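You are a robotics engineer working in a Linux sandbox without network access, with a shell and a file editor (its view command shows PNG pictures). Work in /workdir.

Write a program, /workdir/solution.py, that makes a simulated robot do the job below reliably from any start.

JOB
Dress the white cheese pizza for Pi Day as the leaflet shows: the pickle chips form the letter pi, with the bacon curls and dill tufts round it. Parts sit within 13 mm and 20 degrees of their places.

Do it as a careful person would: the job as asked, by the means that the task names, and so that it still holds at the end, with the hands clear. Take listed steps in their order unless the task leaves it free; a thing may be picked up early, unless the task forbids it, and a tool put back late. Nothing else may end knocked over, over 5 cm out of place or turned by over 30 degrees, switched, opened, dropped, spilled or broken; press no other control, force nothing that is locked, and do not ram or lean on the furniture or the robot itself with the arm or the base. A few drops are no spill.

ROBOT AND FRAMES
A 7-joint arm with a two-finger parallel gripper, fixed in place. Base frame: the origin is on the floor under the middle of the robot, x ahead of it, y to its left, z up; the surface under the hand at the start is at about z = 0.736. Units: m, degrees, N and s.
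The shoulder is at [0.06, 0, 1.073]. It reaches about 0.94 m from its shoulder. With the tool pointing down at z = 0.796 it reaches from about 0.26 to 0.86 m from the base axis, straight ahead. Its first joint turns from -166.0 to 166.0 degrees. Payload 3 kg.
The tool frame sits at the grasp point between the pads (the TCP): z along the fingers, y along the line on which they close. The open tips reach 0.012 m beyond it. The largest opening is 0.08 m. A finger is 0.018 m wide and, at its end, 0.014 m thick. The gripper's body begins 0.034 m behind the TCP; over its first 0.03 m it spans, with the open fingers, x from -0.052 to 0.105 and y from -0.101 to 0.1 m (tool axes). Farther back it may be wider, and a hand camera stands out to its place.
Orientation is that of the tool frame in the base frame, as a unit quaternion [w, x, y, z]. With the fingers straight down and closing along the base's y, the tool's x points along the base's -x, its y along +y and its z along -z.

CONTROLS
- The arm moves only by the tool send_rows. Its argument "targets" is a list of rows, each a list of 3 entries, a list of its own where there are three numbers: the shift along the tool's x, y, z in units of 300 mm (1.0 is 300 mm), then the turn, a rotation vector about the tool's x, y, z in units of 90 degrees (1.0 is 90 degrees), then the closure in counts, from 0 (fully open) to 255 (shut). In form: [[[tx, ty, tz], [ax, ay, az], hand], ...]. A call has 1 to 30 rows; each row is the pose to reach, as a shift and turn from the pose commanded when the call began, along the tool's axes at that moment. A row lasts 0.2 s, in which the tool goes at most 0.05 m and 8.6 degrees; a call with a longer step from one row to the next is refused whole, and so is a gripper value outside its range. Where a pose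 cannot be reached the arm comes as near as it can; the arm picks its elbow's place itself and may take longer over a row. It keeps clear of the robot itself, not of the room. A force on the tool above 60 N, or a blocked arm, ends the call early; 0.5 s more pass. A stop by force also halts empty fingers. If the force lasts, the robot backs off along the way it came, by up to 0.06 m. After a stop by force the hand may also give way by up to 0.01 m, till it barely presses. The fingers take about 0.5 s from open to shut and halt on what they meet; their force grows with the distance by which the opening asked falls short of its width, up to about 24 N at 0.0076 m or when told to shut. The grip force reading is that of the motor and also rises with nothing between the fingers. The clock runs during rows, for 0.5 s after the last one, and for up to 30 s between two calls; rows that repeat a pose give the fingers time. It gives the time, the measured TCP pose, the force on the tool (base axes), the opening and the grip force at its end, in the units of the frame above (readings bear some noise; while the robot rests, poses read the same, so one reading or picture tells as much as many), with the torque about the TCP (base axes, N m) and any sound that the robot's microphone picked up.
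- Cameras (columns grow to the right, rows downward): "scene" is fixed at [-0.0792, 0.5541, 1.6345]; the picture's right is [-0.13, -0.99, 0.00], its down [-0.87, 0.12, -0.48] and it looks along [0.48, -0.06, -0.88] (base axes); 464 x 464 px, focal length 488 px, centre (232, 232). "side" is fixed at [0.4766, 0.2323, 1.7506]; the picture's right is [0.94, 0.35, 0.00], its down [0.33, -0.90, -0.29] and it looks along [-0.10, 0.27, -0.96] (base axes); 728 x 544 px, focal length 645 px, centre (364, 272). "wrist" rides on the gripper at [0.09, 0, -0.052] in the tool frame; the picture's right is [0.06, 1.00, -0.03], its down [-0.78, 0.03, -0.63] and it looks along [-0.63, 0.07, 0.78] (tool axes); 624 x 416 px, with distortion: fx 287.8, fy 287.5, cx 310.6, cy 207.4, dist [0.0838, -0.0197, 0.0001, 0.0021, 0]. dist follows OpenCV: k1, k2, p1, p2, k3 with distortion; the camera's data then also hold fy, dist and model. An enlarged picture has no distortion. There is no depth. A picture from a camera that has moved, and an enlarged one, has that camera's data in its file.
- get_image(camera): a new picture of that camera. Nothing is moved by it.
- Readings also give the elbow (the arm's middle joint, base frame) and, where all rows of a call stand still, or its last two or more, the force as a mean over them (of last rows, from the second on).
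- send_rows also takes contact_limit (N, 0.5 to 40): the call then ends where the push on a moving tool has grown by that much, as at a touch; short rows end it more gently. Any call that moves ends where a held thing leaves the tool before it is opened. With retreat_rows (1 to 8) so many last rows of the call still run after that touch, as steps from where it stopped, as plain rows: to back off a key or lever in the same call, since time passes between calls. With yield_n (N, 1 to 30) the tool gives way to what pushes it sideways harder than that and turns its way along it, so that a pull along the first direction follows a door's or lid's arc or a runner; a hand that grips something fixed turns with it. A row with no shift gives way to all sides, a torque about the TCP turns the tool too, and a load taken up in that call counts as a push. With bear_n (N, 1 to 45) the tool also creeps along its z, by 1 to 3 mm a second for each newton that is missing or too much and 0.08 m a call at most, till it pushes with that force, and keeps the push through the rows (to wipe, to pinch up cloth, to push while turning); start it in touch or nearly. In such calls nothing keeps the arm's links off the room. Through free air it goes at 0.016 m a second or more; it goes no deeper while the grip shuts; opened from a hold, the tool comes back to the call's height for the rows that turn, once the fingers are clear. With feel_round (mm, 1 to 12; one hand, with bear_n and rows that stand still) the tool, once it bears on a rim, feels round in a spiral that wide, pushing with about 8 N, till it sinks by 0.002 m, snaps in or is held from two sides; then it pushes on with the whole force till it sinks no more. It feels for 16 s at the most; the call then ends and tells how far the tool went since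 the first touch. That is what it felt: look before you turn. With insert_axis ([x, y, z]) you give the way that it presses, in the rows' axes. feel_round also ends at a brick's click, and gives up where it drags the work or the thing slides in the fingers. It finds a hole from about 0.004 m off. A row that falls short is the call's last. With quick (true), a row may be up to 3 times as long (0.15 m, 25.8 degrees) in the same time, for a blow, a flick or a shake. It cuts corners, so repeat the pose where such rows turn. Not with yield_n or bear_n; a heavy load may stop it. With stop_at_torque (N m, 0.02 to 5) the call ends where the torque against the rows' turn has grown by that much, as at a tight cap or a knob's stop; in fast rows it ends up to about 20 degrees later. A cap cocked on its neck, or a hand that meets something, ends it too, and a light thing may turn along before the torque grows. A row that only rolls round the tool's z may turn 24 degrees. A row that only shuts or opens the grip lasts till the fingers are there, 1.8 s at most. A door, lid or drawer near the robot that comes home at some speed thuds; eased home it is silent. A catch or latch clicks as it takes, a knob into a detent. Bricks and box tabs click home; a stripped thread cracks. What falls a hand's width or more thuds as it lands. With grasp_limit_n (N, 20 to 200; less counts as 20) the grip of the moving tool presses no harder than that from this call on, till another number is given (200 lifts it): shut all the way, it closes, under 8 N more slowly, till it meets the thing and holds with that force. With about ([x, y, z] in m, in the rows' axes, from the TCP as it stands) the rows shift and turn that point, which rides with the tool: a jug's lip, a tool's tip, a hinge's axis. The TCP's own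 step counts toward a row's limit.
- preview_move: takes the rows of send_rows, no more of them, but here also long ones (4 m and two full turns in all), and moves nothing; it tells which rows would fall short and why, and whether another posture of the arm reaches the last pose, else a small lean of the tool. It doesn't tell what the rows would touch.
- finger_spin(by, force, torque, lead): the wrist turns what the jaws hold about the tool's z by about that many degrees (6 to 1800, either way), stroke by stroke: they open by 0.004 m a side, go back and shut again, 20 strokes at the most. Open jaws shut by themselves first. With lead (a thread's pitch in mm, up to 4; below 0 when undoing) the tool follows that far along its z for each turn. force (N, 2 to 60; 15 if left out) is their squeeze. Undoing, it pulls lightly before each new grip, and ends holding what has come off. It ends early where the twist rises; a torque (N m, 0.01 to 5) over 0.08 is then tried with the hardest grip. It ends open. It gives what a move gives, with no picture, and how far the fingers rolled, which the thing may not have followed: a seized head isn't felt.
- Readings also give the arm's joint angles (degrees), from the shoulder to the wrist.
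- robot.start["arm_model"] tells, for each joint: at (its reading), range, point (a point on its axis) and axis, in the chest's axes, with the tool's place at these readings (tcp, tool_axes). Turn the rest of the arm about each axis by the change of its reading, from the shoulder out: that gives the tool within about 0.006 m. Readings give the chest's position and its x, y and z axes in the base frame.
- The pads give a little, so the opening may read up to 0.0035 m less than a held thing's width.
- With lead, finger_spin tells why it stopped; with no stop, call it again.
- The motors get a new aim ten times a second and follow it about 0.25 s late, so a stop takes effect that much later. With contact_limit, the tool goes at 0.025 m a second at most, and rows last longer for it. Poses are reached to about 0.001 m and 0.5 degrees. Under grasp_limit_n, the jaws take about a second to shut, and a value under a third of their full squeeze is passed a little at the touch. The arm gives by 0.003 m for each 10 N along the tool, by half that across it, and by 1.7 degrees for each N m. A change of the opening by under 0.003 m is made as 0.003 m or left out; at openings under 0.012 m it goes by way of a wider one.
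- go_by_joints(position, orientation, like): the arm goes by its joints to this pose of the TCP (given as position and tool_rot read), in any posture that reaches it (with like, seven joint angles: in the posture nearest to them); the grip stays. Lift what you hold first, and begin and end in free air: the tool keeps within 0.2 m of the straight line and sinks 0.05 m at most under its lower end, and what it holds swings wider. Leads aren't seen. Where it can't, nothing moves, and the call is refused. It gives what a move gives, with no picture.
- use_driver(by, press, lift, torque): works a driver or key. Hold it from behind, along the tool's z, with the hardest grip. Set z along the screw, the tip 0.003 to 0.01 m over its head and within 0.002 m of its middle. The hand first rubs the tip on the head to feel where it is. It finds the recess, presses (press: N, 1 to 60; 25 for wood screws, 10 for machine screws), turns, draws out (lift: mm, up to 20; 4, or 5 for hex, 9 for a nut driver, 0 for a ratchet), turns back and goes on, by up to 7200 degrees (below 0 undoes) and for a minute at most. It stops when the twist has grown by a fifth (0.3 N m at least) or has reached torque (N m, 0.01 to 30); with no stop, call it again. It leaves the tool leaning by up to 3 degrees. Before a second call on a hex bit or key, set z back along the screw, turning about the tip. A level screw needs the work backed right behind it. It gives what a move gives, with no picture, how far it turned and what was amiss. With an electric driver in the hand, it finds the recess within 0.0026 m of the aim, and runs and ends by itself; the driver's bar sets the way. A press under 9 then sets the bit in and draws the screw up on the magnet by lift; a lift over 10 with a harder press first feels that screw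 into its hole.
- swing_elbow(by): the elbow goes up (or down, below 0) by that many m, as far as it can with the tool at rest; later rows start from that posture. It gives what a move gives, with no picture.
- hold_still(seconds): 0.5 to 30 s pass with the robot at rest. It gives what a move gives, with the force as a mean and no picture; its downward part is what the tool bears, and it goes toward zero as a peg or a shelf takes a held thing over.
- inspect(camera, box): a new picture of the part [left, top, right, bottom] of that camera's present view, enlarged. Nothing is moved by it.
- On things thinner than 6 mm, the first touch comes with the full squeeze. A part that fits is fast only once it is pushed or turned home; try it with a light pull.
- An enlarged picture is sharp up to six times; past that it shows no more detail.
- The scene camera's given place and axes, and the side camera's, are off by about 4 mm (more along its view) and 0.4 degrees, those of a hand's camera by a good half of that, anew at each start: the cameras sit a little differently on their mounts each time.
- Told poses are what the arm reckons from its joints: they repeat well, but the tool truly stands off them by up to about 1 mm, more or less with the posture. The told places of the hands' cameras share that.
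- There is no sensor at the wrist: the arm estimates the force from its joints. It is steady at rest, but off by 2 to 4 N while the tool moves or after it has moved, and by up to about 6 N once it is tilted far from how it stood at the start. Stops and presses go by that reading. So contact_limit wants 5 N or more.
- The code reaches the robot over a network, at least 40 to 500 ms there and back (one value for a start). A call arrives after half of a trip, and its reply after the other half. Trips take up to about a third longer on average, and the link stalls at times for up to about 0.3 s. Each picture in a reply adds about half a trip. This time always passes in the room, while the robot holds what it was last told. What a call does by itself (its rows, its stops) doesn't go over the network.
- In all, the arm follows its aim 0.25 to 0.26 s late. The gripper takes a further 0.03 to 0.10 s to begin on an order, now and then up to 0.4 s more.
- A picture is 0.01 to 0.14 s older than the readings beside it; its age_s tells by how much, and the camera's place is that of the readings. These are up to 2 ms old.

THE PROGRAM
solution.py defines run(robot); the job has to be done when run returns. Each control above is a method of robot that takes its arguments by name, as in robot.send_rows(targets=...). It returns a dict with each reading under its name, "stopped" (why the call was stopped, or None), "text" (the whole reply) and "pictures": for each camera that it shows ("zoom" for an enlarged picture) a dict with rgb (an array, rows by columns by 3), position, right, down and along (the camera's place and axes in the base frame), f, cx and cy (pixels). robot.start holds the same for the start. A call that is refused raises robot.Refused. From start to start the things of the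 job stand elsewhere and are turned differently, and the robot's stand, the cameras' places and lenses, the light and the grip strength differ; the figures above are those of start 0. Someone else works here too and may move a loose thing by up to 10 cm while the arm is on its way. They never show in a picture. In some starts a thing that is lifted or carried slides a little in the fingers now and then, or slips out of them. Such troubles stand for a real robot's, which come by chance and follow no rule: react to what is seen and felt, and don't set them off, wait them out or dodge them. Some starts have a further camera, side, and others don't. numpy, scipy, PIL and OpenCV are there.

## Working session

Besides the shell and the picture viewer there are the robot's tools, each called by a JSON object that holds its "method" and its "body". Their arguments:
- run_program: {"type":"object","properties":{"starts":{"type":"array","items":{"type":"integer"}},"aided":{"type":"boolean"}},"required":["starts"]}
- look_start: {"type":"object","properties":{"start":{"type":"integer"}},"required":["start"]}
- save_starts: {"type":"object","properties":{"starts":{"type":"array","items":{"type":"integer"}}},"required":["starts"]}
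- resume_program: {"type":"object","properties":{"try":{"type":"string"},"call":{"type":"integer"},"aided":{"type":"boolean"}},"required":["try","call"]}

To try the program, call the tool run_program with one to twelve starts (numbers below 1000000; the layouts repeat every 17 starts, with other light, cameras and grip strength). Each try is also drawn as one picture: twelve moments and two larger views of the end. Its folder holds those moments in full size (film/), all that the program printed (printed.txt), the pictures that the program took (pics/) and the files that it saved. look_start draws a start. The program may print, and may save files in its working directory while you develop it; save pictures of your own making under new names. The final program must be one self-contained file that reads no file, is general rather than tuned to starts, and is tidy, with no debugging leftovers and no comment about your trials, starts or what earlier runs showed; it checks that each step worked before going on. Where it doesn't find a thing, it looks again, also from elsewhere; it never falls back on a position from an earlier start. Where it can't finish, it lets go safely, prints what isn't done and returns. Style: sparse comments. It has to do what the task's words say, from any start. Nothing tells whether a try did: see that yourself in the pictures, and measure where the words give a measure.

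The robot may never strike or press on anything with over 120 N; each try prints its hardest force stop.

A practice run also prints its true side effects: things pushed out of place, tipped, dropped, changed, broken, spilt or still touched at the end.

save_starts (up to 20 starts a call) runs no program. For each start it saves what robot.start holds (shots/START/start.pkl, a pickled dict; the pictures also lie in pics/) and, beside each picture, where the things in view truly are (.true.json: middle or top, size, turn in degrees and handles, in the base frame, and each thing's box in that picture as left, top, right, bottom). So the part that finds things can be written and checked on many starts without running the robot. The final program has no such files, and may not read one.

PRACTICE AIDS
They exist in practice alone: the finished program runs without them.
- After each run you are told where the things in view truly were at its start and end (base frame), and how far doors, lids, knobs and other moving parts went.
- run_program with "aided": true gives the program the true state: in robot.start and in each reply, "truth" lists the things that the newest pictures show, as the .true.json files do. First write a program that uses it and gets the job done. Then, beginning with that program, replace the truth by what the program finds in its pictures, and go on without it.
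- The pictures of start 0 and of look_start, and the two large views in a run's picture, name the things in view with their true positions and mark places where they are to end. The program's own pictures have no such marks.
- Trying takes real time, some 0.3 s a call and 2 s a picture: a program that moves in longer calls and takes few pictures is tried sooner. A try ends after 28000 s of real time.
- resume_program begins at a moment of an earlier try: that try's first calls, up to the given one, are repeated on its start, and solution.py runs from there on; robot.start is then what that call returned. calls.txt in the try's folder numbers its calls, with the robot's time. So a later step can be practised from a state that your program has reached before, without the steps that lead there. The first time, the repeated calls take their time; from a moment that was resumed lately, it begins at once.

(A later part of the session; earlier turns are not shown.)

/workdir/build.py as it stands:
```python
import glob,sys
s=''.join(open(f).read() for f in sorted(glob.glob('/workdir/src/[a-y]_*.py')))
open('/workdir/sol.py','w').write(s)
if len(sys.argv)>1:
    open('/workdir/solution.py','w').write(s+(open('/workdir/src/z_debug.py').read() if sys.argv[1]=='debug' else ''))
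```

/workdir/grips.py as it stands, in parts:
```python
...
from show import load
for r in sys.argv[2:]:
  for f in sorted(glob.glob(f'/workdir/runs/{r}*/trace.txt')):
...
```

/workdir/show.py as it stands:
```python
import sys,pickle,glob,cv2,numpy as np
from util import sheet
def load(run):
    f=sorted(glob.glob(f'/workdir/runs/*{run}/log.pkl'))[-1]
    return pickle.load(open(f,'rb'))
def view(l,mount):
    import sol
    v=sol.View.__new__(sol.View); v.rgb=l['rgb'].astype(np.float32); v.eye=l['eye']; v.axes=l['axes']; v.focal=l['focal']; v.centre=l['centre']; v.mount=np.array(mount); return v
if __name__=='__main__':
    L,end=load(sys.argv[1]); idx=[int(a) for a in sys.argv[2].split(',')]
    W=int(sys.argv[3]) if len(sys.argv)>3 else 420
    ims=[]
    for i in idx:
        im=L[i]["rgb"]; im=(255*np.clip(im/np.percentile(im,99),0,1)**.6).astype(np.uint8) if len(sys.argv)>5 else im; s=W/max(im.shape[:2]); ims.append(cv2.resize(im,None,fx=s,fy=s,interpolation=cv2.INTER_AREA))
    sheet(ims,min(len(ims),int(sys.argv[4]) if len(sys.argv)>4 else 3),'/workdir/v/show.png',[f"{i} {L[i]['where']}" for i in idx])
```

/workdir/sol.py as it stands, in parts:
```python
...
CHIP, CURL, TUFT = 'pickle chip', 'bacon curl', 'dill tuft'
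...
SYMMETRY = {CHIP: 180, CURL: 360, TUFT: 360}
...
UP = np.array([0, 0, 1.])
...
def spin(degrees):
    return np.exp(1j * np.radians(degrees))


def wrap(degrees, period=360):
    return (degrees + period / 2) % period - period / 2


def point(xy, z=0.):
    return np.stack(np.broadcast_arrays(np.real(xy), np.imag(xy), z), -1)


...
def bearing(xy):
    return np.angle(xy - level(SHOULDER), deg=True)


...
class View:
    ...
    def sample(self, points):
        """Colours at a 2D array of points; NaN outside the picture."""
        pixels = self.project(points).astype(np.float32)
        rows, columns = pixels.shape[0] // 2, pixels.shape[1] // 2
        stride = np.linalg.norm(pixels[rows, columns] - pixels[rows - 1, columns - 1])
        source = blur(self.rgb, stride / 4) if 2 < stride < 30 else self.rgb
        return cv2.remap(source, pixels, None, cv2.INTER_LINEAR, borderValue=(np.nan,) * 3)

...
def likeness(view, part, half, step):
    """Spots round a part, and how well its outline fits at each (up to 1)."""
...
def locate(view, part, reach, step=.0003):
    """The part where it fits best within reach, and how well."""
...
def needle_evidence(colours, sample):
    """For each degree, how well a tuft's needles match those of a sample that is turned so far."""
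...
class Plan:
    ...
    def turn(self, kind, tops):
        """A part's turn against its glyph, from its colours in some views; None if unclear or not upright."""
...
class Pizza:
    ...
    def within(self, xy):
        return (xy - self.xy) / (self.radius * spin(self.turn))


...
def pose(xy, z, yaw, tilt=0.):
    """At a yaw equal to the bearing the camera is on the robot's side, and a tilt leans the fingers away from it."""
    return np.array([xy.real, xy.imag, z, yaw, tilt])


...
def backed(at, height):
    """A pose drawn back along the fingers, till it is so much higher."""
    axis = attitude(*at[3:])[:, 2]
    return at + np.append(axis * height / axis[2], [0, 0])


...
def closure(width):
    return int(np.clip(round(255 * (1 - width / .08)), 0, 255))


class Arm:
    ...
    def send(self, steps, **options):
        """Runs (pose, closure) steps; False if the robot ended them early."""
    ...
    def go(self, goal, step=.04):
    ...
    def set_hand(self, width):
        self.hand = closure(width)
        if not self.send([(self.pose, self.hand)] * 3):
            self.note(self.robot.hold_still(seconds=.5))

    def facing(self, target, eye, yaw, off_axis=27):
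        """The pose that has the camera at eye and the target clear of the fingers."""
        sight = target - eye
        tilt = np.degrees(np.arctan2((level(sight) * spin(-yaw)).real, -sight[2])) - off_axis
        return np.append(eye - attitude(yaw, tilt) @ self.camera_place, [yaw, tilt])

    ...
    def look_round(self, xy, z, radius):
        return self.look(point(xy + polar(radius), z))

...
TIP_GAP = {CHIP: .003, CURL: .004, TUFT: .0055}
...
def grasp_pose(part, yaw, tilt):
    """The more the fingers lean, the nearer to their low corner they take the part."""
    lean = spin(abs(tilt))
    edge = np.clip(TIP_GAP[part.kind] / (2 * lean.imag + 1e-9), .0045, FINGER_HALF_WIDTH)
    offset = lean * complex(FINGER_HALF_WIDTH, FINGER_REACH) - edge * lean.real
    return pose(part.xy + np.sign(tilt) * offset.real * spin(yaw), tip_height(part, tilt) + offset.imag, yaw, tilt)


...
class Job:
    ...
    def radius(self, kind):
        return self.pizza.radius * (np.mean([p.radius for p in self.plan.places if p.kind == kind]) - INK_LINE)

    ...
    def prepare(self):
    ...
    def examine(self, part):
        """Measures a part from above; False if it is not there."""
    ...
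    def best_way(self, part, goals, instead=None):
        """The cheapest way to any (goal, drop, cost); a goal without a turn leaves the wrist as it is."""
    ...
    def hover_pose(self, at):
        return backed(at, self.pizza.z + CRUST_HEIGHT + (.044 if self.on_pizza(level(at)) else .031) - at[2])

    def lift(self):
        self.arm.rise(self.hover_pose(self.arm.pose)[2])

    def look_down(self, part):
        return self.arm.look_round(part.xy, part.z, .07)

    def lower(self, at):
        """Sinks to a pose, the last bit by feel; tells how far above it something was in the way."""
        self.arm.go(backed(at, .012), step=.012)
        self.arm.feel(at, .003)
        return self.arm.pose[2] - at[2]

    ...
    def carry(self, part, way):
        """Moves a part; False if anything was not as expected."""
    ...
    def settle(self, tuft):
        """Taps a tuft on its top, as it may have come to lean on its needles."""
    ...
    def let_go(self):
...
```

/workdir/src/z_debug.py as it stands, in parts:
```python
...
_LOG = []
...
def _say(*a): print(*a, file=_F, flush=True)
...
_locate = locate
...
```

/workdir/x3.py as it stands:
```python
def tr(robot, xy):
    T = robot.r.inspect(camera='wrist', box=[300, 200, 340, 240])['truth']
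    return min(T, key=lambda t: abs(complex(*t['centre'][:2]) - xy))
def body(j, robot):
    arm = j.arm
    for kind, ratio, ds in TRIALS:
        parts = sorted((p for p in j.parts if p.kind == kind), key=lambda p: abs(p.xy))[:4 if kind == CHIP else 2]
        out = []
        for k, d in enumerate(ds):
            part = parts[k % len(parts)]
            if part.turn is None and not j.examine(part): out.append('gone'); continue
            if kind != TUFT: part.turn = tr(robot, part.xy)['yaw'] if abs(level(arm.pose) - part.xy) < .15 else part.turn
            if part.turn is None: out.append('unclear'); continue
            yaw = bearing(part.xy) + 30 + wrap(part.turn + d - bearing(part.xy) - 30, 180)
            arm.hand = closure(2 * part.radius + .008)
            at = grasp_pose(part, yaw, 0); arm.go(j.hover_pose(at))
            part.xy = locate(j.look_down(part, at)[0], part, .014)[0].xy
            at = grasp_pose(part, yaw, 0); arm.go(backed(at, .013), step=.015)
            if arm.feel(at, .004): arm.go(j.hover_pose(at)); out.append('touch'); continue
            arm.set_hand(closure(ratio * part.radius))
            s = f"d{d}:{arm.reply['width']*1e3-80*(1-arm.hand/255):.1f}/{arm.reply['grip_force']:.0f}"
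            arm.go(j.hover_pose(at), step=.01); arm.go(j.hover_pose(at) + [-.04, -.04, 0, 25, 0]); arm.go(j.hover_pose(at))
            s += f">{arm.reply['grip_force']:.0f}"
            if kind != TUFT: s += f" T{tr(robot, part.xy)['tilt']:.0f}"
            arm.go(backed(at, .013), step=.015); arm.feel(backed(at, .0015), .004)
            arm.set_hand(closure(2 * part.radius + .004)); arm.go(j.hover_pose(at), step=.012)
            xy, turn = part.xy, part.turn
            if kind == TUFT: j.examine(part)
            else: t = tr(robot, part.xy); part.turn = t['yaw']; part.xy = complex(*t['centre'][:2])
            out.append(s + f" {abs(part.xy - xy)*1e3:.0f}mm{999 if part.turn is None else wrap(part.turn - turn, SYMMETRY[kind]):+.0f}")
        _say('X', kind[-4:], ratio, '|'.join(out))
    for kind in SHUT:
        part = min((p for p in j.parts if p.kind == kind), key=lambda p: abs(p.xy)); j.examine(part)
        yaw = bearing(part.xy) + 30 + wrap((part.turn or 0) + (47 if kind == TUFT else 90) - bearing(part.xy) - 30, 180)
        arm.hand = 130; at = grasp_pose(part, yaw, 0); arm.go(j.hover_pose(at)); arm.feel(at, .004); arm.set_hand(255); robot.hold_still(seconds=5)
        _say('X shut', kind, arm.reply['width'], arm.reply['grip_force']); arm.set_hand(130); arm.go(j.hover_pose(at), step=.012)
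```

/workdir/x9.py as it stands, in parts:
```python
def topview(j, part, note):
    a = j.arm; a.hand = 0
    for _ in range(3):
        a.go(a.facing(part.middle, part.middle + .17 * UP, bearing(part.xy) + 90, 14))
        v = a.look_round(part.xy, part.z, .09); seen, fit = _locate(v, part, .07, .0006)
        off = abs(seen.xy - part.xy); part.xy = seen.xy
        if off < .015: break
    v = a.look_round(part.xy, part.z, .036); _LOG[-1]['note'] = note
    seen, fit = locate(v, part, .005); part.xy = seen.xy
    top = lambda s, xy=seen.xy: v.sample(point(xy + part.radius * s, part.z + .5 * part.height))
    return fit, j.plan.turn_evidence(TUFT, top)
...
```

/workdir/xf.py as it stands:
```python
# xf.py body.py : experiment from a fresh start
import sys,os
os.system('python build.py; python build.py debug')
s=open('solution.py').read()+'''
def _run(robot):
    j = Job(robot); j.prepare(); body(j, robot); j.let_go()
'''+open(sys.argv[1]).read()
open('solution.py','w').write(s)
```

```bash
cd /workdir && for s in 94 87 90; do echo == $s; tail -n 11 runs/065_start$s/trace.txt | cut -c1-210; done
```

```text
== 94
    n0.68@212
  examine  -> True
  carry  -> True
    locate[topview] V30 fit 0.31 off 0.3+0.0j
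    fringe 0.31@199/0.27
    #69 go w30.2/30.4 f0.0 F[ 1.  1. -0.] q[  25   81   36   28  -37   75 -158] ODD ['out of reach, approached as far as the arm can: row 11 (row 11: the arm is stretched; short by 0.025 m and 6.0 degrees)']
    #70 go w30.2/30.4 f0.0 F[0. 2. 1.] q[  26   82   35   26  -37   76 -158] ODD ['out of reach, approached as far as the arm can: row 1 (row 1: the arm is stretched; short by 0.025 m and 6.0 degrees)']
    #71 go w30.2/30.4 f0.2 F[3. 2. 1.] q[  26   82   35   27  -36   75 -159] ODD ['out of reach, approached as far as the arm can: row 1 (row 1: the arm is stretched; short by 0.025 m and 6.0 degrees)']
    #72 go w30.2/30.4 f0.0 F[3. 2. 1.] q[  26   82   35   27  -36   75 -159] ODD ['out of reach, approached as far as the arm can: row 1 (row 1: the arm is stretched; short by 0.025 m and 6.0 degrees)']
    #73 go w30.2/30.4 f0.1 F[3. 2. 1.] q[  26   82   35   27  -36   75 -159] ODD ['out of reach, approached as far as the arm can: row 1 (row 1: the arm is stretched; short by 0.025 m and 6.0 degrees)']
real 125s cpu 11s
== 87
    locate[topview] V29 fit 0.16 off 0.3-1.2j
    fringe 0.35@95/0.29
    #69 feel w32.8/32.3 f0.7 F[-2. -2.  2.] q[ 32  74  26  45 -28  66 -78] ODD ["stopped in row 3: the force on the tool changed by as much as was asked; the commanded pose now lies on the row's line, as far al
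    #71 feel w32.8/32.3 f0.0 F[ 0. -0. -1.] q[ 33  74  26  44 -28  67 -78] ODD ["stopped in row 3: the force on the tool changed by as much as was asked; the commanded pose now lies on the row's line, as far al
    #73 feel w32.8/32.3 f0.0 F[-0. -1.  0.] q[ 32  74  26  45 -27  66 -78] ODD ["stopped in row 4: the force on the tool changed by as much as was asked; the commanded pose now lies on the row's line, as far al
  lower  [  0.631    0.5519   0.781  130.6587   0.    ] -> 0.0144
    #74 set_hand w9.6/9.7 f0.0 F[-1. -1.  0.] q[ 32  74  26  45 -27  66 -78]  
    #75 go w9.6/9.7 f0.4 F[-0. -2.  8.] q[ 33  74  26  44 -27  66 -79]  
    #76 go w9.6/9.7 f0.0 F[-2. -1. 15.] q[ 33  75  26  43 -27  67 -79]  
    #77 go w9.6/9.7 f0.4 F[-2. -2. 15.] q[ 33  75  26  43 -27  67 -79]  
real 195s cpu 13s
== 90
  carry  -> False
    locate[topview] V26 fit 0.10 off -1.8+0.0j
    fringe 0.28@196/0.22
  lower  [ 0.7934  0.2862  0.7545 63.102   0.    ] -> -0.0001
    #72 set_hand w0.0/0.0 f9.0 F[0. 0. 0.] q[ 16  74  12  47 -13  60 -37]  
    #78 go w79.9/80.0 f0.0 F[ 1. -1.  1.] q[ 27  78  11  25 -25  80 -77] ODD ['out of reach, approached as far as the arm can: row 1 (row 1: the arm is stretched; short by 0.006 m and 0.0 degrees)']
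    #79 go w79.9/80.0 f0.0 F[ 1. -0. -0.] q[ 27  78  11  25 -25  80 -77] ODD ['out of reach, approached as far as the arm can: row 1 (row 1: the arm is stretched; short by 0.006 m and 0.0 degrees)']
    #80 go w79.9/80.0 f0.0 F[ 1. -0. -1.] q[ 27  79  11  24 -25  80 -77] ODD ['out of reach, approached as far as the arm can: row 1 (row 1: the arm is stretched; short by 0.006 m and 0.0 degrees)']
    #81 go w79.9/80.0 f0.1 F[ 2. -1.  1.] q[ 27  77   9  27 -24  79 -77] ODD ['out of reach, approached as far as the arm can: row 1 (row 1: the arm is stretched; short by 0.006 m and 0.0 degrees)']
    #82 go w79.9/80.0 f0.0 F[ 1. -1.  0.] q[ 28  78   9  25 -23  80 -77] ODD ['out of reach, approached as far as the arm can: row 1 (row 1: the arm is stretched; short by 0.005 m and 0.0 degrees)']
real 198s cpu 14s
```

```bash
cd /workdir && python tr.py 065_start90 | tail -n 3 | cut -c1-300; python - <<'E'
s=open('x9.py').read()
s=s.replace("seen, fit = _locate(v, part, .07, .0006)","sp, ft = likeness(v, part, .07, .0008); ft[abs(j.pizza.within(sp)) > .75] = -1; seen = replace(part, xy=sp.flat[ft.argmax()])")
open('x9.py','w').write(s)
E
python show.py 065_start87 25,26,27 400
```

```text
examine  <tuft .713,.292 tNone> @67s V20:.80/1 fringe 0.72@148/0.35
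C tuft .713,.291 t148 > .494,.532 c0.5 y14>41 @75s V21:.78/1 f4.6 V22:.02/26 #53go:LEFT #55feel:TOUCH #57feel:TOUCH short6
put_back  @95s CARRY-NO V26:.10/2 fringe 0.28@196/0.22 f9.0 #78go: ODD ['out of reach, approached as far as the arm can: row 1 (row 1: the arm is stretched; #79go: ODD ['out of reach, approached as far as the arm can: row 1 (row 1: the arm is stretched; #80go: ODD ['out of reach, approached as far a
```

View /workdir/v/show.png

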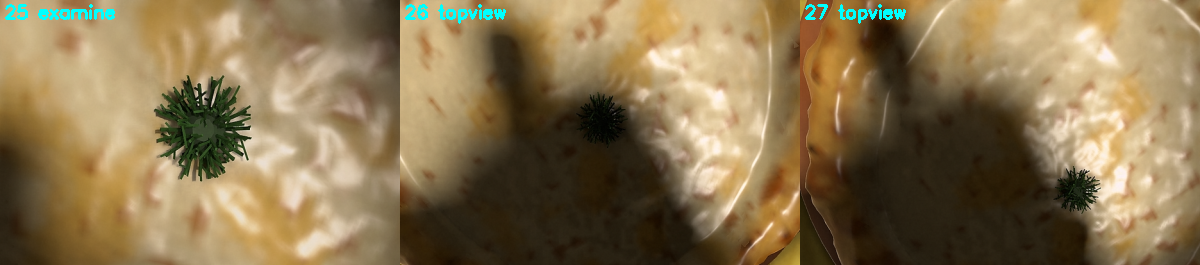

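```bash
cd /workdir && cat > x10.py <<'E'
def topview(j, part):
    a = j.arm; a.hand = 0
    yaw = float(np.clip(a.pose[3], bearing(part.xy) + 45, bearing(part.xy) + 175))
    a.go(a.facing(part.middle, part.middle + .17 * UP, yaw, 14))
    v = a.look_round(part.xy, part.z, .036); _LOG[-1]['note'] = 1
    seen, fit = locate(v, part, .014); part.xy = seen.xy
    top = lambda s, xy=seen.xy: v.sample(point(xy + part.radius * s, part.z + .5 * part.height))
    if not j.plan.first_tuft: return j.plan.turn(TUFT, [top]), 0
    fits = needle_evidence(top, j.plan.first_tuft)
    return (float(fits.argmax()) if fits.max() > .36 and fit > .5 else None), fits.max()
def body(j, robot):
    a = j.arm; rng = np.random.default_rng(int(j.pizza.radius * 1e7)); n = 0
    out = spin(bearing(j.pizza.xy))
    for part, home in zip(sorted((p for p in j.parts if p.kind == TUFT), key=lambda p: abs(p.xy)), j.pizza.xy + out * np.array([-.025 + .04j, -.025 - .04j, .04])):
        TIP_GAP[TUFT] = .0055
        j.examine(part)
        if not j.carry(part, j.best_way(part, [(replace(part, xy=home, z=j.pizza.z, turn=None), 0, 0)])): continue
        while part.turn is not None and n < 90:
            gap, ratio = list(product((5.5, 3.5, 1.5), (1.6, 1.4)))[n % 6]; n += 1
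            TIP_GAP[TUFT] = gap / 1e3
            d = rng.uniform(38, 51)
            yaws = [y for y in part.turn + d + 180 * np.arange(-3, 3) if -60 < y - bearing(home) < 190]
            yaw = float(rng.choice(yaws)); half = int(round((yaw - part.turn - d) / 180)) % 2
            a.hand = closure(2 * part.radius + .008)
            a.go(j.hover_pose(grasp_pose(part, yaw, 0)))
            part.xy = locate(j.look_down(part), part, .012)[0].xy
            at = grasp_pose(part, yaw, 0); ws = []
            s = lambda: ws.extend([f"{a.reply['width']/part.radius:.3f}", a.reply['grip_force']])
            j.lower(at); a.set_hand(ratio * part.radius); s()
            up = backed(at, .004); up[:2] = home.real, home.imag
            a.go(backed(at, .004)); a.go(up); s()
            to = float(np.clip(yaw + rng.uniform(-25, 25), bearing(home) - 60, bearing(home) + 190)); up[3] = to; a.go(up)
            a.send([(up + pose(.008 * spin(137 * k), .002 * (k % 2), 4 * (-1) ** k), a.hand) for k in range(30)]); s()
            at = backed(up, -.0025); a.go(at); a.set_hand(2 * part.radius + .004); j.lift()
            expect = part.turn + to - yaw; part.xy = home
            part.turn, fit = topview(j, part)
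            e = (part.xy - home) * spin(-to + 180 * half) * 1e3
            _say('X', len(_LOG) - 1, f'{d:.1f}', half, gap, ratio, *ws, f'{e.real:.1f} {e.imag:.1f}', 999 if part.turn is None else f'{wrap(part.turn - expect):.0f}', f'{fit:.2f}')
            if part.turn is None:
                TIP_GAP[TUFT] = .0055; j.settle(part); part.turn, fit = topview(j, part)
E
python - <<'E'
s=open('xf.py').read()
s=s.replace("    j = Job(robot); j.prepare(); body(j, robot); j.let_go()","    j = Job(robot); j.prepare()\n    try: body(j, robot)\n    except Exception: _say(traceback.format_exc()); print('EXC')\n    j.let_go()")
open('xf.py','w').write(s)
E
python xf.py x10.py
```

```text
(no output)
```

{"method": "run_program", "body": {"starts": [94,86,90], "aided": true}}

```text
start 94: the program ran to its end; ended at 2190 s after 1389 calls; force stops 0; side effects: none; picture: runs/066_start94/film.png
truly, at the start (base frame, m): pickle chip middle [0.283, 0.511, 0.751], turned -41.0 degrees; pickle chip middle [0.243, 0.55, 0.751], turned -89.0 degrees; pickle chip middle [0.207, 0.588, 0.751], turned 151.0 degrees; pickle chip middle [0.173, 0.628, 0.751], turned -142.0 degrees; pickle chip middle [0.323, 0.55, 0.751], turned 96.0 degrees; pickle chip middle [0.285, 0.586, 0.751], turned -49.0 degrees; pickle chip middle [0.247, 0.625, 0.751], turned -27.0 degrees; pickle chip middle [0.212, 0.668, 0.751], turned 156.0 degrees; pickle chip middle [0.363, 0.586, 0.751], turned -145.0 degrees; pickle chip middle [0.327, 0.625, 0.751], turned 140.0 degrees; pickle chip middle [0.287, 0.663, 0.751], turned -46.0 degrees; pickle chip middle [0.25, 0.703, 0.751], turned -110.0 degrees; pickle chip middle [0.402, 0.622, 0.751], turned -173.0 degrees; bacon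 curl middle [0.751, 0.191, 0.753], turned 19.0 degrees; bacon curl middle [0.778, 0.285, 0.753], turned 137.0 degrees; bacon curl middle [0.773, 0.324, 0.753], turned -8.0 degrees
truly, at the end (base frame, m): pickle chip middle [0.284, 0.511, 0.751], turned -41.0 degrees; pickle chip middle [0.243, 0.55, 0.751], turned -89.0 degrees; pickle chip middle [0.207, 0.588, 0.751], turned 151.0 degrees; pickle chip middle [0.173, 0.628, 0.751], turned -142.0 degrees; pickle chip middle [0.323, 0.55, 0.751], turned 96.0 degrees; pickle chip middle [0.285, 0.586, 0.751], turned -49.0 degrees; pickle chip middle [0.247, 0.625, 0.751], turned -27.0 degrees; pickle chip middle [0.212, 0.668, 0.751], turned 156.0 degrees; pickle chip middle [0.363, 0.587, 0.751], turned -145.0 degrees; pickle chip middle [0.327, 0.625, 0.751], turned 140.0 degrees; pickle chip middle [0.287, 0.663, 0.751], turned -46.0 degrees; pickle chip middle [0.25, 0.703, 0.751], turned -110.0 degrees; pickle chip middle [0.402, 0.622, 0.751], turned -173.0 degrees; bacon curl middle [0.751, 0.191, 0.753], turned 19.0 degrees; bacon curl middle [0.778, 0.285, 0.753], turned 137.0 degrees; bacon curl middle [0.773, 0.324, 0.753], turned -8.0 degrees

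start 86: the program ran to its end; ended at 2435 s after 1386 calls; force stops 0; side effects: none; picture: runs/066_start86/film.png
truly, at the start (base frame, m): pickle chip middle [0.249, 0.598, 0.759], turned -31.0 degrees; pickle chip middle [0.204, 0.628, 0.759], turned -78.0 degrees; pickle chip middle [0.161, 0.659, 0.759], turned 161.0 degrees; pickle chip middle [0.122, 0.691, 0.759], turned -132.0 degrees; pickle chip middle [0.281, 0.643, 0.759], turned 107.0 degrees; pickle chip middle [0.238, 0.671, 0.759], turned -39.0 degrees; pickle chip middle [0.194, 0.702, 0.759], turned -16.0 degrees; pickle chip middle [0.152, 0.737, 0.759], turned 167.0 degrees; pickle chip middle [0.313, 0.685, 0.759], turned -135.0 degrees; pickle chip middle [0.271, 0.716, 0.759], turned 150.0 degrees; pickle chip middle [0.226, 0.745, 0.759], turned -35.0 degrees; pickle chip middle [0.183, 0.778, 0.759], turned -99.0 degrees; pickle chip middle [0.344, 0.727, 0.759], turned -163.0 degrees; bacon curl middle [0.595, 0.25, 0.762], turned -27.0 degrees; bacon curl middle [0.635, 0.25, 0.762], turned -61.0 degrees; bacon curl middle [0.705, 0.317, 0.762], turned 167.0 degrees
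truly, at the end (base frame, m): pickle chip middle [0.249, 0.598, 0.759], turned -31.0 degrees; pickle chip middle [0.204, 0.628, 0.759], turned -78.0 degrees; pickle chip middle [0.161, 0.659, 0.759], turned 161.0 degrees; pickle chip middle [0.122, 0.691, 0.759], turned -132.0 degrees; pickle chip middle [0.281, 0.643, 0.759], turned 107.0 degrees; pickle chip middle [0.238, 0.671, 0.759], turned -39.0 degrees; pickle chip middle [0.194, 0.702, 0.759], turned -16.0 degrees; pickle chip middle [0.152, 0.737, 0.759], turned 167.0 degrees; pickle chip middle [0.313, 0.685, 0.759], turned -135.0 degrees; pickle chip middle [0.271, 0.716, 0.759], turned 150.0 degrees; pickle chip middle [0.226, 0.745, 0.759], turned -35.0 degrees; pickle chip middle [0.183, 0.778, 0.759], turned -99.0 degrees; pickle chip middle [0.344, 0.727, 0.759], turned -163.0 degrees; bacon curl middle [0.595, 0.25, 0.762], turned -27.0 degrees; bacon curl middle [0.635, 0.25, 0.762], turned -61.0 degrees; bacon curl middle [0.705, 0.317, 0.762], turned 167.0 degrees

start 90: the program ran to its end; ended at 2190 s after 1359 calls; force stops 0; side effects: none; picture: runs/066_start90/film.png
truly, at the start (base frame, m): pickle chip middle [0.27, 0.586, 0.745], turned -28.0 degrees; pickle chip middle [0.215, 0.619, 0.745], turned -75.0 degrees; pickle chip middle [0.164, 0.652, 0.745], turned 164.0 degrees; pickle chip middle [0.116, 0.687, 0.745], turned -129.0 degrees; pickle chip middle [0.304, 0.64, 0.745], turned 110.0 degrees; pickle chip middle [0.253, 0.671, 0.745], turned -36.0 degrees; pickle chip middle [0.2, 0.704, 0.745], turned -13.0 degrees; pickle chip middle [0.149, 0.742, 0.745], turned 170.0 degrees; pickle chip middle [0.339, 0.692, 0.745], turned -132.0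 degrees; pickle chip middle [0.288, 0.725, 0.745], turned 153.0 degrees; pickle chip middle [0.234, 0.756, 0.745], turned -32.0 degrees; pickle chip middle [0.182, 0.792, 0.745], turned -96.0 degrees; pickle chip middle [0.373, 0.742, 0.745], turned -160.0 degrees; bacon curl middle [0.665, 0.337, 0.747], turned -137.0 degrees; bacon curl middle [0.716, 0.375, 0.747], turned 151.0 degrees; bacon curl middle [0.785, 0.417, 0.747], turned -129.0 degrees
truly, at the end (base frame, m): pickle chip middle [0.271, 0.586, 0.745], turned -28.0 degrees; pickle chip middle [0.215, 0.619, 0.746], turned -75.0 degrees; pickle chip middle [0.164, 0.652, 0.745], turned 164.0 degrees; pickle chip middle [0.116, 0.687, 0.746], turned -129.0 degrees; pickle chip middle [0.304, 0.64, 0.746], turned 110.0 degrees; pickle chip middle [0.253, 0.671, 0.745], turned -36.0 degrees; pickle chip middle [0.2, 0.704, 0.746], turned -13.0 degrees; pickle chip middle [0.149, 0.742, 0.745], turned 170.0 degrees; pickle chip middle [0.339, 0.692, 0.745], turned -132.0 degrees; pickle chip middle [0.288, 0.725, 0.745], turned 153.0 degrees; pickle chip middle [0.234, 0.756, 0.745], turned -32.0 degrees; pickle chip middle [0.182, 0.792, 0.746], turned -96.0 degrees; pickle chip middle [0.373, 0.742, 0.746], turned -160.0 degrees; bacon curl middle [0.665, 0.337, 0.747], turned -137.0 degrees; bacon curl middle [0.716, 0.375, 0.747], turned 151.0 degrees; bacon curl middle [0.785, 0.417, 0.747], turned -129.0 degrees
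```

```bash
cd /workdir && cat > t54.py <<'E'
import glob,sys,numpy as np
np.seterr(all='ignore')
X=np.array([[f.split('/')[1].split('start')[1]]+l.split()[1:] for f in sum((glob.glob(f'runs/{a}*/trace.txt') for a in sys.argv[1:]),[]) for l in open(f) if l.startswith('X')],float)
st,i,d,half,gap,ratio,w0,f0,w1,f1,w2,f2,ex,ey,turn,fit=X.T
lost=f2<1
for g in np.unique(gap):
  for r in np.unique(ratio):
    m=(gap==g)&(ratio==r)
    print(g,r,m.sum(),'lost',lost[m].sum(),'f',np.median(f0[m]),'dw',np.percentile((w2-w0)[m&~lost],[0,10,50]).round(3),'err',np.percentile(np.hypot(ex,ey)[m&~lost],[50,90,100]).round(1),'turn',np.percentile(abs(turn)[m&~lost],[50,90,100]),'unclear',(turn[m]==999).sum())
np.set_printoptions(suppress=True,linewidth=200)
print(X[lost|(turn==999)|(w2-w0<-.06)])
E
python t54.py 066
```

```text
1.5 1.4 45 lost 1 f 20.8 dw [-0.159  0.     0.   ] err [1.7 4.8 7. ] turn [  2.    8.1 999. ] unclear 2
1.5 1.6 45 lost 1 f 8.6 dw [-0.042 -0.013  0.   ] err [1.7 3.  4.9] turn [1.5 4.  9. ] unclear 1
3.5 1.4 45 lost 0 f 20.5 dw [-0.185  0.     0.   ] err [1.9 6.  7.1] turn [  2.    6.2 999. ] unclear 3
3.5 1.6 45 lost 3 f 7.1 dw [-0.016  0.     0.   ] err [1.8 3.5 4.6] turn [ 2.  3. 11.] unclear 2
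5.5 1.4 45 lost 1 f 20.3 dw [-0.036 -0.006  0.   ] err [1.8 3.7 5.4] turn [ 2.  4. 13.] unclear 0
5.5 1.6 45 lost 4 f 8.2 dw [-0.042 -0.035  0.   ] err [1.9 2.8 4.7] turn [  1.   3. 139.] unclear 0
[[  90.     111.      38.       1.       5.5      1.6      1.605    1.4      1.605    0.5      1.605    0.8      2.1     -1.2     -8.       0.7  ]
 [  90.     123.      38.1      1.       5.5      1.6      1.59     0.7      1.59     0.1      1.59     0.5     -1.9      2.5    -10.       0.69 ]
 [  86.      31.      40.2      0.       3.5      1.6      1.609    0.       1.609    0.1      1.609    0.      -7.1      6.5    999.       0.13 ]
 [  86.      44.      45.6      0.       1.5      1.4      1.71    20.8      1.71    20.9      1.551   10.8     -1.8     -5.      -2.       0.58 ]
 [  86.      46.      43.3      0.       5.5      1.6      1.727    9.9      1.727   10.2      1.567    0.1     -3.4      5.5     -1.       0.68 ]
 [  86.      52.      39.8      0.       3.5      1.4      1.525   11.5      1.525   10.7      1.525   10.8      1.2     -6.7    999.       0.35 ]
 [  86.      79.      38.4      0.       1.5      1.6      1.567    0.       1.567    0.1      1.567    0.       7.2      7.9    999.       0.19 ]
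 [  86.      82.      40.6      0.       1.5      1.4      1.391    0.1      1.391    0.2      1.391    0.2      6.     -11.2     12.       0.37 ]
 [  86.      84.      50.7      1.       5.5      1.6      1.626    0.1      1.626    0.4      1.626    0.       3.3      6.       5.       0.67 ]
 [  86.     102.      42.3      0.       3.5      1.4      1.71    20.5      1.71    20.5      1.525   10.2      2.4     -5.4     -9.       0.6  ]
 [  86.     118.      50.6      0.       1.5      1.4      1.525   10.8      1.525   11.1      1.525   10.3     -1.4      3.6    999.       0.32 ]
 [  86.     167.      48.4      1.       1.5      1.4      1.71    20.6      1.71    20.5      1.551   10.3      1.5     -4.3      3.       0.56 ]
 [  86.     197.      39.       1.       3.5      1.6      1.626    1.       1.626    0.4      1.626    0.7      5.1     -1.6     -7.       0.68 ]
 [  94.     118.      48.9      0.       3.5      1.4      1.759   24.1      1.759   24.5      1.759   24.      -3.3      0.3    999.       0.35 ]
 [  94.     135.      41.3      0.       1.5      1.4      1.563   11.5      1.563   11.8      1.563   11.5     -2.9     -3.9    999.       0.25 ]
 [  94.     152.      39.4      1.       5.5      1.4      1.341    0.3      1.341    0.1      1.341    0.1      7.8      7.7   -149.       0.45 ]
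 [  94.     190.      38.       1.       3.5      1.6      1.599    0.3      1.599    0.3      1.599    0.1      8.7      0.5    999.       0.35 ]
 [  94.     212.      40.3      0.       3.5      1.4      1.723   23.1      1.723   23.       1.723   23.4      3.3     -0.9    999.       0.35 ]]
```

```bash
cd /workdir && python - <<'E'
s=open('x10.py').read()
a=s.index('def body')
s=s[:a]+'''def tr(robot, xy):
    T = robot.r.inspect(camera='wrist', box=[300, 200, 340, 240])['truth']
    return min(T, key=lambda t: abs(complex(*t['centre'][:2]) - xy))
def trial(j, robot, rng, part, home, d, ratio, drop):
    a = j.arm
    yaws = [y for y in part.turn + d + 180 * np.arange(-4, 4) if -60 < y - bearing(home) < 190]
    yaw = float(rng.choice(yaws)); half = int(round((yaw - part.turn - d) / 180)) % 2
    a.hand = closure(2 * part.radius + .008)
    a.go(j.hover_pose(grasp_pose(part, yaw, 0)))
    part.xy = locate(j.look_down(part), part, .012)[0].xy
    at = grasp_pose(part, yaw, 0); ws = []
    s = lambda: ws.extend([f"{a.reply['width']/part.radius:.3f}", a.reply['grip_force']])
    j.lower(at); a.set_hand(ratio * part.radius); s(); j.lift(); s()
    to = float(np.clip(yaw + rng.uniform(-100, 100), bearing(home) - 60, bearing(home) + 190))
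    at = grasp_pose(replace(part, xy=home, z=part.z + drop), to, 0)
    mid = j.hover_pose(at); mid[:2] = j.pizza.xy.real, j.pizza.xy.imag
    a.go(mid, step=.03); a.go(j.hover_pose(at), step=.03); j.lower(at); s()
    tilt = tr(robot, home).get('tilt', 0) if part.kind == CHIP else 0
    a.set_hand(2 * part.radius + .004); j.lift()
    expect = part.turn + to - yaw; part.xy = home
    if part.kind == CHIP: t = tr(robot, home); part.xy, part.turn, fit = complex(*t['centre'][:2]), t['yaw'], tilt
    else: part.turn, fit = topview(j, part)
    e = (part.xy - home) * spin(-to + 180 * half) * 1e3
    _say('X' if part.kind == TUFT else 'Y', len(_LOG) - 1, f'{d:.1f}', half, TIP_GAP[part.kind] * 1e3, ratio, *ws, f'{e.real:.1f} {e.imag:.1f}', 999 if part.turn is None else f'{wrap(part.turn - expect, SYMMETRY[part.kind]):.0f}', f'{fit:.2f}')
def body(j, robot):
    a = j.arm; rng = np.random.default_rng(int(j.pizza.radius * 1e7)); n = 0
    out = spin(bearing(j.pizza.xy)); homes = j.pizza.xy + out * .055 * spin(np.array([180, 90, -90, 0]))
    part = min((p for p in j.parts if p.kind == CHIP), key=lambda p: abs(p.xy))
    if j.carry(part, j.best_way(part, [(replace(part, xy=homes[3], z=j.pizza.z, turn=None), 0, 0)])):
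        for k in range(48):
            trial(j, robot, rng, part, homes[3], 90 * (k // 3 % 2) + rng.uniform(-8, 8), (1.82, 1.74, 1.64)[k % 3], .0015)
    for part, home in zip(sorted((p for p in j.parts if p.kind == TUFT), key=lambda p: abs(p.xy)), homes):
        TIP_GAP[TUFT] = .0055
        j.examine(part)
        if not j.carry(part, j.best_way(part, [(replace(part, xy=home, z=j.pizza.z, turn=None), 0, 0)])): continue
        a.grip_limit = 20
        while part.turn is not None and n < 80:
            TIP_GAP[TUFT] = (.0055, .0035)[n % 2]; n += 1
            trial(j, robot, rng, part, home, rng.uniform(42, 49), 1.4, j.radius(CHIP) * .66 + .002 - TIP_GAP[TUFT])
            if part.turn is None:
                j.settle(part); part.turn, fit = topview(j, part)
'''
open('x11.py','w').write(s)
s=open('t54.py').read()
s=s.replace("sys.argv[1:]","sys.argv[2:]").replace("startswith('X')","startswith(sys.argv[1])").replace("lost=f2<1","lost=f2<(1 if sys.argv[1]=='X' else -1)")
s=s.replace("print(X[lost|(turn==999)|(w2-w0<-.06)])","for r in X[lost|(abs(turn)>14)|(w2-w0<-.1)|(np.hypot(ex,ey)>7)]: print(*(f'{v:g}' for v in r))")
open('t54.py','w').write(s)
E
python xf.py x11.py
```

```text
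(no output)
```

{"method": "run_program", "body": {"starts": [94,86,64], "aided": true}}

```text
start 94: the program ran to its end; ended at 2769 s after 1968 calls; force stops 0; side effects: none; picture: runs/067_start94/film.png
truly, at the start (base frame, m): pickle chip middle [0.283, 0.511, 0.751], turned -41.0 degrees; pickle chip middle [0.243, 0.55, 0.751], turned -89.0 degrees; pickle chip middle [0.207, 0.588, 0.751], turned 151.0 degrees; pickle chip middle [0.173, 0.628, 0.751], turned -142.0 degrees; pickle chip middle [0.323, 0.55, 0.751], turned 96.0 degrees; pickle chip middle [0.285, 0.586, 0.751], turned -49.0 degrees; pickle chip middle [0.247, 0.625, 0.751], turned -27.0 degrees; pickle chip middle [0.212, 0.668, 0.751], turned 156.0 degrees; pickle chip middle [0.363, 0.586, 0.751], turned -145.0 degrees; pickle chip middle [0.327, 0.625, 0.751], turned 140.0 degrees; pickle chip middle [0.287, 0.663, 0.751], turned -46.0 degrees; pickle chip middle [0.25, 0.703, 0.751], turned -110.0 degrees; pickle chip middle [0.402, 0.622, 0.751], turned -173.0 degrees; bacon curl middle [0.751, 0.191, 0.753], turned 19.0 degrees; bacon curl middle [0.778, 0.285, 0.753], turned 137.0 degrees; bacon curl middle [0.773, 0.324, 0.753], turned -8.0 degrees
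truly, at the end (base frame, m): pickle chip middle [0.636, 0.47, 0.77], turned -70.0 degrees; pickle chip middle [0.243, 0.55, 0.751], turned -89.0 degrees; pickle chip middle [0.207, 0.588, 0.751], turned 151.0 degrees; pickle chip middle [0.173, 0.628, 0.751], turned -142.0 degrees; pickle chip middle [0.323, 0.55, 0.751], turned 96.0 degrees; pickle chip middle [0.285, 0.586, 0.751], turned -49.0 degrees; pickle chip middle [0.247, 0.625, 0.751], turned -27.0 degrees; pickle chip middle [0.212, 0.668, 0.751], turned 156.0 degrees; pickle chip middle [0.363, 0.586, 0.751], turned -145.0 degrees; pickle chip middle [0.327, 0.625, 0.751], turned 140.0 degrees; pickle chip middle [0.287, 0.663, 0.751], turned -46.0 degrees; pickle chip middle [0.25, 0.703, 0.751], turned -110.0 degrees; pickle chip middle [0.402, 0.622, 0.751], turned -173.0 degrees; bacon curl middle [0.751, 0.191, 0.753], turned 19.0 degrees; bacon curl middle [0.778, 0.285, 0.753], turned 137.0 degrees; bacon curl middle [0.773, 0.324, 0.753], turned -8.0 degrees

start 86: the program ran to its end; ended at 2038 s after 1368 calls; force stops 0; side effects: none; picture: runs/067_start86/film.png
truly, at the start (base frame, m): pickle chip middle [0.313, 0.609, 0.759], turned -34.0 degrees; pickle chip middle [0.265, 0.644, 0.759], turned -81.0 degrees; pickle chip middle [0.221, 0.68, 0.759], turned 158.0 degrees; pickle chip middle [0.18, 0.716, 0.759], turned -135.0 degrees; pickle chip middle [0.349, 0.655, 0.759], turned 104.0 degrees; pickle chip middle [0.304, 0.689, 0.759], turned -42.0 degrees; pickle chip middle [0.259, 0.724, 0.759], turned -19.0 degrees; pickle chip middle [0.215, 0.764, 0.759], turned 164.0 degrees; pickle chip middle [0.386, 0.699, 0.759], turned -137.0 degrees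; pickle chip middle [0.342, 0.735, 0.759], turned 147.0 degrees; pickle chip middle [0.295, 0.769, 0.759], turned -38.0 degrees; pickle chip middle [0.251, 0.806, 0.759], turned -102.0 degrees; pickle chip middle [0.421, 0.742, 0.759], turned -166.0 degrees; bacon curl middle [0.67, 0.34, 0.761], turned -26.0 degrees; bacon curl middle [0.709, 0.342, 0.761], turned -59.0 degrees; bacon curl middle [0.778, 0.41, 0.761], turned 168.0 degrees
truly, at the end (base frame, m): pickle chip middle [0.551, 0.541, 0.779], turned -119.0 degrees; pickle chip middle [0.265, 0.645, 0.759], turned -81.0 degrees; pickle chip middle [0.221, 0.681, 0.759], turned 158.0 degrees; pickle chip middle [0.18, 0.717, 0.759], turned -135.0 degrees; pickle chip middle [0.349, 0.656, 0.759], turned 104.0 degrees; pickle chip middle [0.304, 0.689, 0.759], turned -42.0 degrees; pickle chip middle [0.259, 0.725, 0.759], turned -19.0 degrees; pickle chip middle [0.215, 0.764, 0.759], turned 164.0 degrees; pickle chip middle [0.386, 0.7, 0.759], turned -137.0 degrees; pickle chip middle [0.342, 0.736, 0.759], turned 147.0 degrees; pickle chip middle [0.295, 0.769, 0.759], turned -38.0 degrees; pickle chip middle [0.251, 0.807, 0.759], turned -102.0 degrees; pickle chip middle [0.421, 0.743, 0.759], turned -166.0 degrees; bacon curl middle [0.67, 0.34, 0.761], turned -26.0 degrees; bacon curl middle [0.709, 0.342, 0.761], turned -59.0 degrees; bacon curl middle [0.778, 0.41, 0.761], turned 168.0 degrees

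start 64: the program ran to its end; ended at 1918 s after 1330 calls; force stops 0; side effects: none; picture: runs/067_start64/film.png
truly, at the start (base frame, m): pickle chip middle [0.293, 0.513, 0.747], turned -50.0 degrees; pickle chip middle [0.259, 0.558, 0.747], turned -98.0 degrees; pickle chip middle [0.229, 0.603, 0.747], turned 142.0 degrees; pickle chip middle [0.201, 0.648, 0.747], turned -151.0 degrees; pickle chip middle [0.339, 0.546, 0.747], turned 87.0 degrees; pickle chip middle [0.307, 0.589, 0.747], turned -58.0 degrees; pickle chip middle [0.275, 0.634, 0.747], turned -36.0 degrees; pickle chip middle [0.246, 0.682, 0.747], turned 147.0 degrees; pickle chip middle [0.385, 0.576, 0.747], turned -154.0 degrees; pickle chip middle [0.355, 0.621, 0.747], turned 131.0 degrees; pickle chip middle [0.321, 0.665, 0.747], turned -55.0 degrees; pickle chip middle [0.29, 0.711, 0.747], turned -119.0 degrees; pickle chip middle [0.43, 0.606, 0.747], turned 178.0 degrees; bacon curl middle [0.64, 0.197, 0.75], turned 118.0 degrees; bacon curl middle [0.695, 0.235, 0.75], turned -31.0 degrees; bacon curl middle [0.728, 0.28, 0.75], turned -136.0 degrees
truly, at the end (base frame, m): pickle chip middle [0.578, 0.463, 0.769], turned 80.0 degrees; pickle chip middle [0.259, 0.558, 0.747], turned -98.0 degrees; pickle chip middle [0.229, 0.603, 0.747], turned 142.0 degrees; pickle chip middle [0.201, 0.648, 0.747], turned -151.0 degrees; pickle chip middle [0.339, 0.546, 0.747], turned 87.0 degrees; pickle chip middle [0.308, 0.589, 0.747], turned -58.0 degrees; pickle chip middle [0.275, 0.634, 0.747], turned -36.0 degrees; pickle chip middle [0.246, 0.682, 0.747], turned 147.0 degrees; pickle chip middle [0.386, 0.576, 0.747], turned -154.0 degrees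; pickle chip middle [0.355, 0.621, 0.747], turned 131.0 degrees; pickle chip middle [0.321, 0.665, 0.747], turned -55.0 degrees; pickle chip middle [0.29, 0.712, 0.747], turned -119.0 degrees; pickle chip middle [0.43, 0.606, 0.747], turned 178.0 degrees; bacon curl middle [0.64, 0.197, 0.75], turned 118.0 degrees; bacon curl middle [0.695, 0.235, 0.75], turned -31.0 degrees; bacon curl middle [0.728, 0.28, 0.75], turned -136.0 degrees
```

```bash
cd /workdir && python t54.py X 067; python t54.py Y 067; python - <<'E'
import glob,numpy as np
X=np.array([l.split()[1:] for f in glob.glob('runs/067*/trace.txt') for l in open(f) if l.startswith('Y')],float)
for r in (1.82,1.74,1.64):
  for d in (0,90):
    Y=X[(X[:,4]==r)&(abs(X[:,1]-d)<20)]; print(r,d,'f',np.percentile(Y[:,6],[0,50,100]),'tilt',np.percentile(Y[:,-1],[50,90,100]))
E
grep -c 'go .*left the tool' runs/067*/trace.txt; for s in 64 86; do python tr.py 067_start$s | grep -a 'CARRY-NO\|LEFT' | cut -c1-200; done
```

```text
3.5 1.4 76 lost 4 f 18.3 dw [-0.039  0.     0.   ] err [1.8 3.2 6.9] turn [  2.    5.9 999. ] unclear 9
5.5 1.4 77 lost 3 f 18.4 dw [-0.173 -0.024  0.   ] err [1.6 4.2 9.2] turn [  2. 999. 999.] unclear 14
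94 103 47.7 0 5.5 1.4 1.756 18.1 1.756 18.2 1.756 18.7 -4.2 0.3 999 0.32
94 106 48.5 1 3.5 1.4 1.756 18.6 1.756 19.4 1.756 18.8 -4.4 0.6 999 0.28
94 159 49 1 3.5 1.4 1.791 18.3 1.791 17.9 1.791 17.5 -2.7 0.5 999 0.27
94 178 42.2 1 5.5 1.4 1.756 18.8 1.756 18.7 1.756 18.9 -0.8 0.5 999 0.24
94 187 47.7 1 5.5 1.4 1.791 18.9 1.756 18.4 1.756 18.3 2.3 1.2 999 0.28
94 212 47.2 0 5.5 1.4 1.756 18.5 1.756 18.6 1.756 19 -3.3 -0.5 999 0.35
94 235 47.3 1 3.5 1.4 1.756 19 1.756 18.9 1.756 18.8 -1.9 1.7 999 0.28
94 238 46.9 1 5.5 1.4 1.756 17.9 1.756 18.3 1.756 18 -0.3 0.3 999 0.35
64 79 48.9 1 5.5 1.4 1.763 15.4 1.763 16.5 1.763 15.8 4.7 0.2 999 0.26
64 90 48.9 1 3.5 1.4 1.763 14.3 1.763 16 1.763 16.1 4.1 2.7 999 0.33
64 99 46.8 1 5.5 1.4 1.763 16.3 1.763 15.6 1.763 16 4.7 0.8 999 0.31
64 106 44.3 1 3.5 1.4 1.42 0.2 1.42 0.2 1.42 0.1 11 -8.5 999 0.59
64 123 48.2 1 3.5 1.4 1.443 0 1.443 0 1.443 0 -10.5 9.2 107 0.62
64 129 48.3 1 5.5 1.4 1.763 13.5 1.763 16.2 1.513 0.1 13 -5.1 999 0.13
64 142 44.1 0 3.5 1.4 1.74 15.8 1.74 15.8 1.74 15.9 0.2 1.9 999 0.33
64 153 48.6 1 5.5 1.4 1.763 16.7 1.763 16.6 1.763 16.7 -4.2 0.1 999 0.34
64 158 48.4 1 5.5 1.4 1.763 16.1 1.763 16.4 1.763 16.1 2.8 0.3 999 0.26
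64 165 47.4 0 3.5 1.4 1.74 12.3 1.724 16 1.498 0 13.5 3 999 0.14
86 87 44.8 0 5.5 1.4 1.544 13.2 1.544 13.5 1.544 13.7 -6.3 6.7 -5 0.65
86 93 43.3 1 3.5 1.4 1.428 0.1 1.428 0.1 1.428 0.1 -0.8 -0.7 999 0.17
86 104 48.7 0 3.5 1.4 1.742 20 1.742 19.7 1.742 20.2 -5.2 -0.5 999 0.35
86 107 42.8 1 5.5 1.4 1.742 19.4 1.742 19.4 1.725 18.4 1 1.3 999 0.35
86 116 47.1 0 5.5 1.4 1.742 20.2 1.742 20.1 1.742 19.3 -1.5 -0.3 999 0.32
86 121 45.7 0 5.5 1.4 1.387 0.1 1.387 0.1 1.387 0.1 -0.1 11.9 999 0.14
86 140 47.2 0 5.5 1.4 1.742 20.5 1.569 9.4 1.569 8.9 1.2 3.2 2 0.63
86 144 42.7 0 5.5 1.4 1.544 9 1.544 9.3 1.544 9.1 -5.5 5.6 -5 0.63
86 172 43.6 1 5.5 1.4 1.403 0 1.403 0.1 1.403 0 13.8 2.2 999 0.14
3.0 1.64 48 lost 0 f 2.6 dw [0. 0. 0.] err [ 1.4  2.2 24.5] turn [ 1.   3.3 85. ] unclear 0
3.0 1.74 48 lost 0 f 2.1 dw [-0.022  0.     0.   ] err [ 1.2  2.7 23.6] turn [ 0.   3.3 29. ] unclear 0
3.0 1.82 48 lost 0 f 1.35 dw [-0.032  0.     0.   ] err [1.  1.8 2.2] turn [1. 1. 6.] unclear 0
94 55 5.8 1 3 1.74 1.772 0 1.772 0 1.772 0.1 -4.4 -23.2 -11 0
94 56 1.5 0 3 1.64 1.629 0 1.629 0.1 1.629 0 24.5 0.1 85 0
64 67 6 0 3 1.74 1.033 0.1 1.747 0 1.747 0.1 -10 -14.8 -29 0
1.82 0 f [0.3 1.2 4.2] tilt [ 4.   8.7 12. ]
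1.82 90 f [1.  1.6 3. ] tilt [0. 1. 1.]
1.74 0 f [0.   1.75 6.1 ] tilt [ 6.  11.4 31. ]
1.74 90 f [1.1  2.35 4.8 ] tilt [1.  2.7 4. ]
1.64 0 f [0.   2.35 4.4 ] tilt [ 4. 10. 13.]
1.64 90 f [1.9 2.6 3.7] tilt [1.  3.7 5. ]
runs/067_start64/trace.txt:3
runs/067_start86/trace.txt:1
runs/067_start94/trace.txt:0
settle  <tuft .572,.385 tNone> @1826s V159:.74/5 n0.68@116 V160:.61/1 f13.0 V161:.75/1 n0.64@112 X 161 46.2 1 3.5 1.4 1.740 13.0 1.763 16.4 1.763 17.5 0.0 0.7 1 0.64 V162:.62/1 f16.8 V163:.75/3 n0.41@
settle  <tuft .472,.535 tNone> @1460s V117:.78/2 n0.64@70 V118:.73/1 f21.1 V119:.72/0 n0.38@113 X 119 48.3 0 3.5 1.4 1.742 21.1 1.742 20.1 1.742 20.8 0.4 -0.2 3 0.38 V120:.54/4 #921go:LEFT V121:.16/12
```

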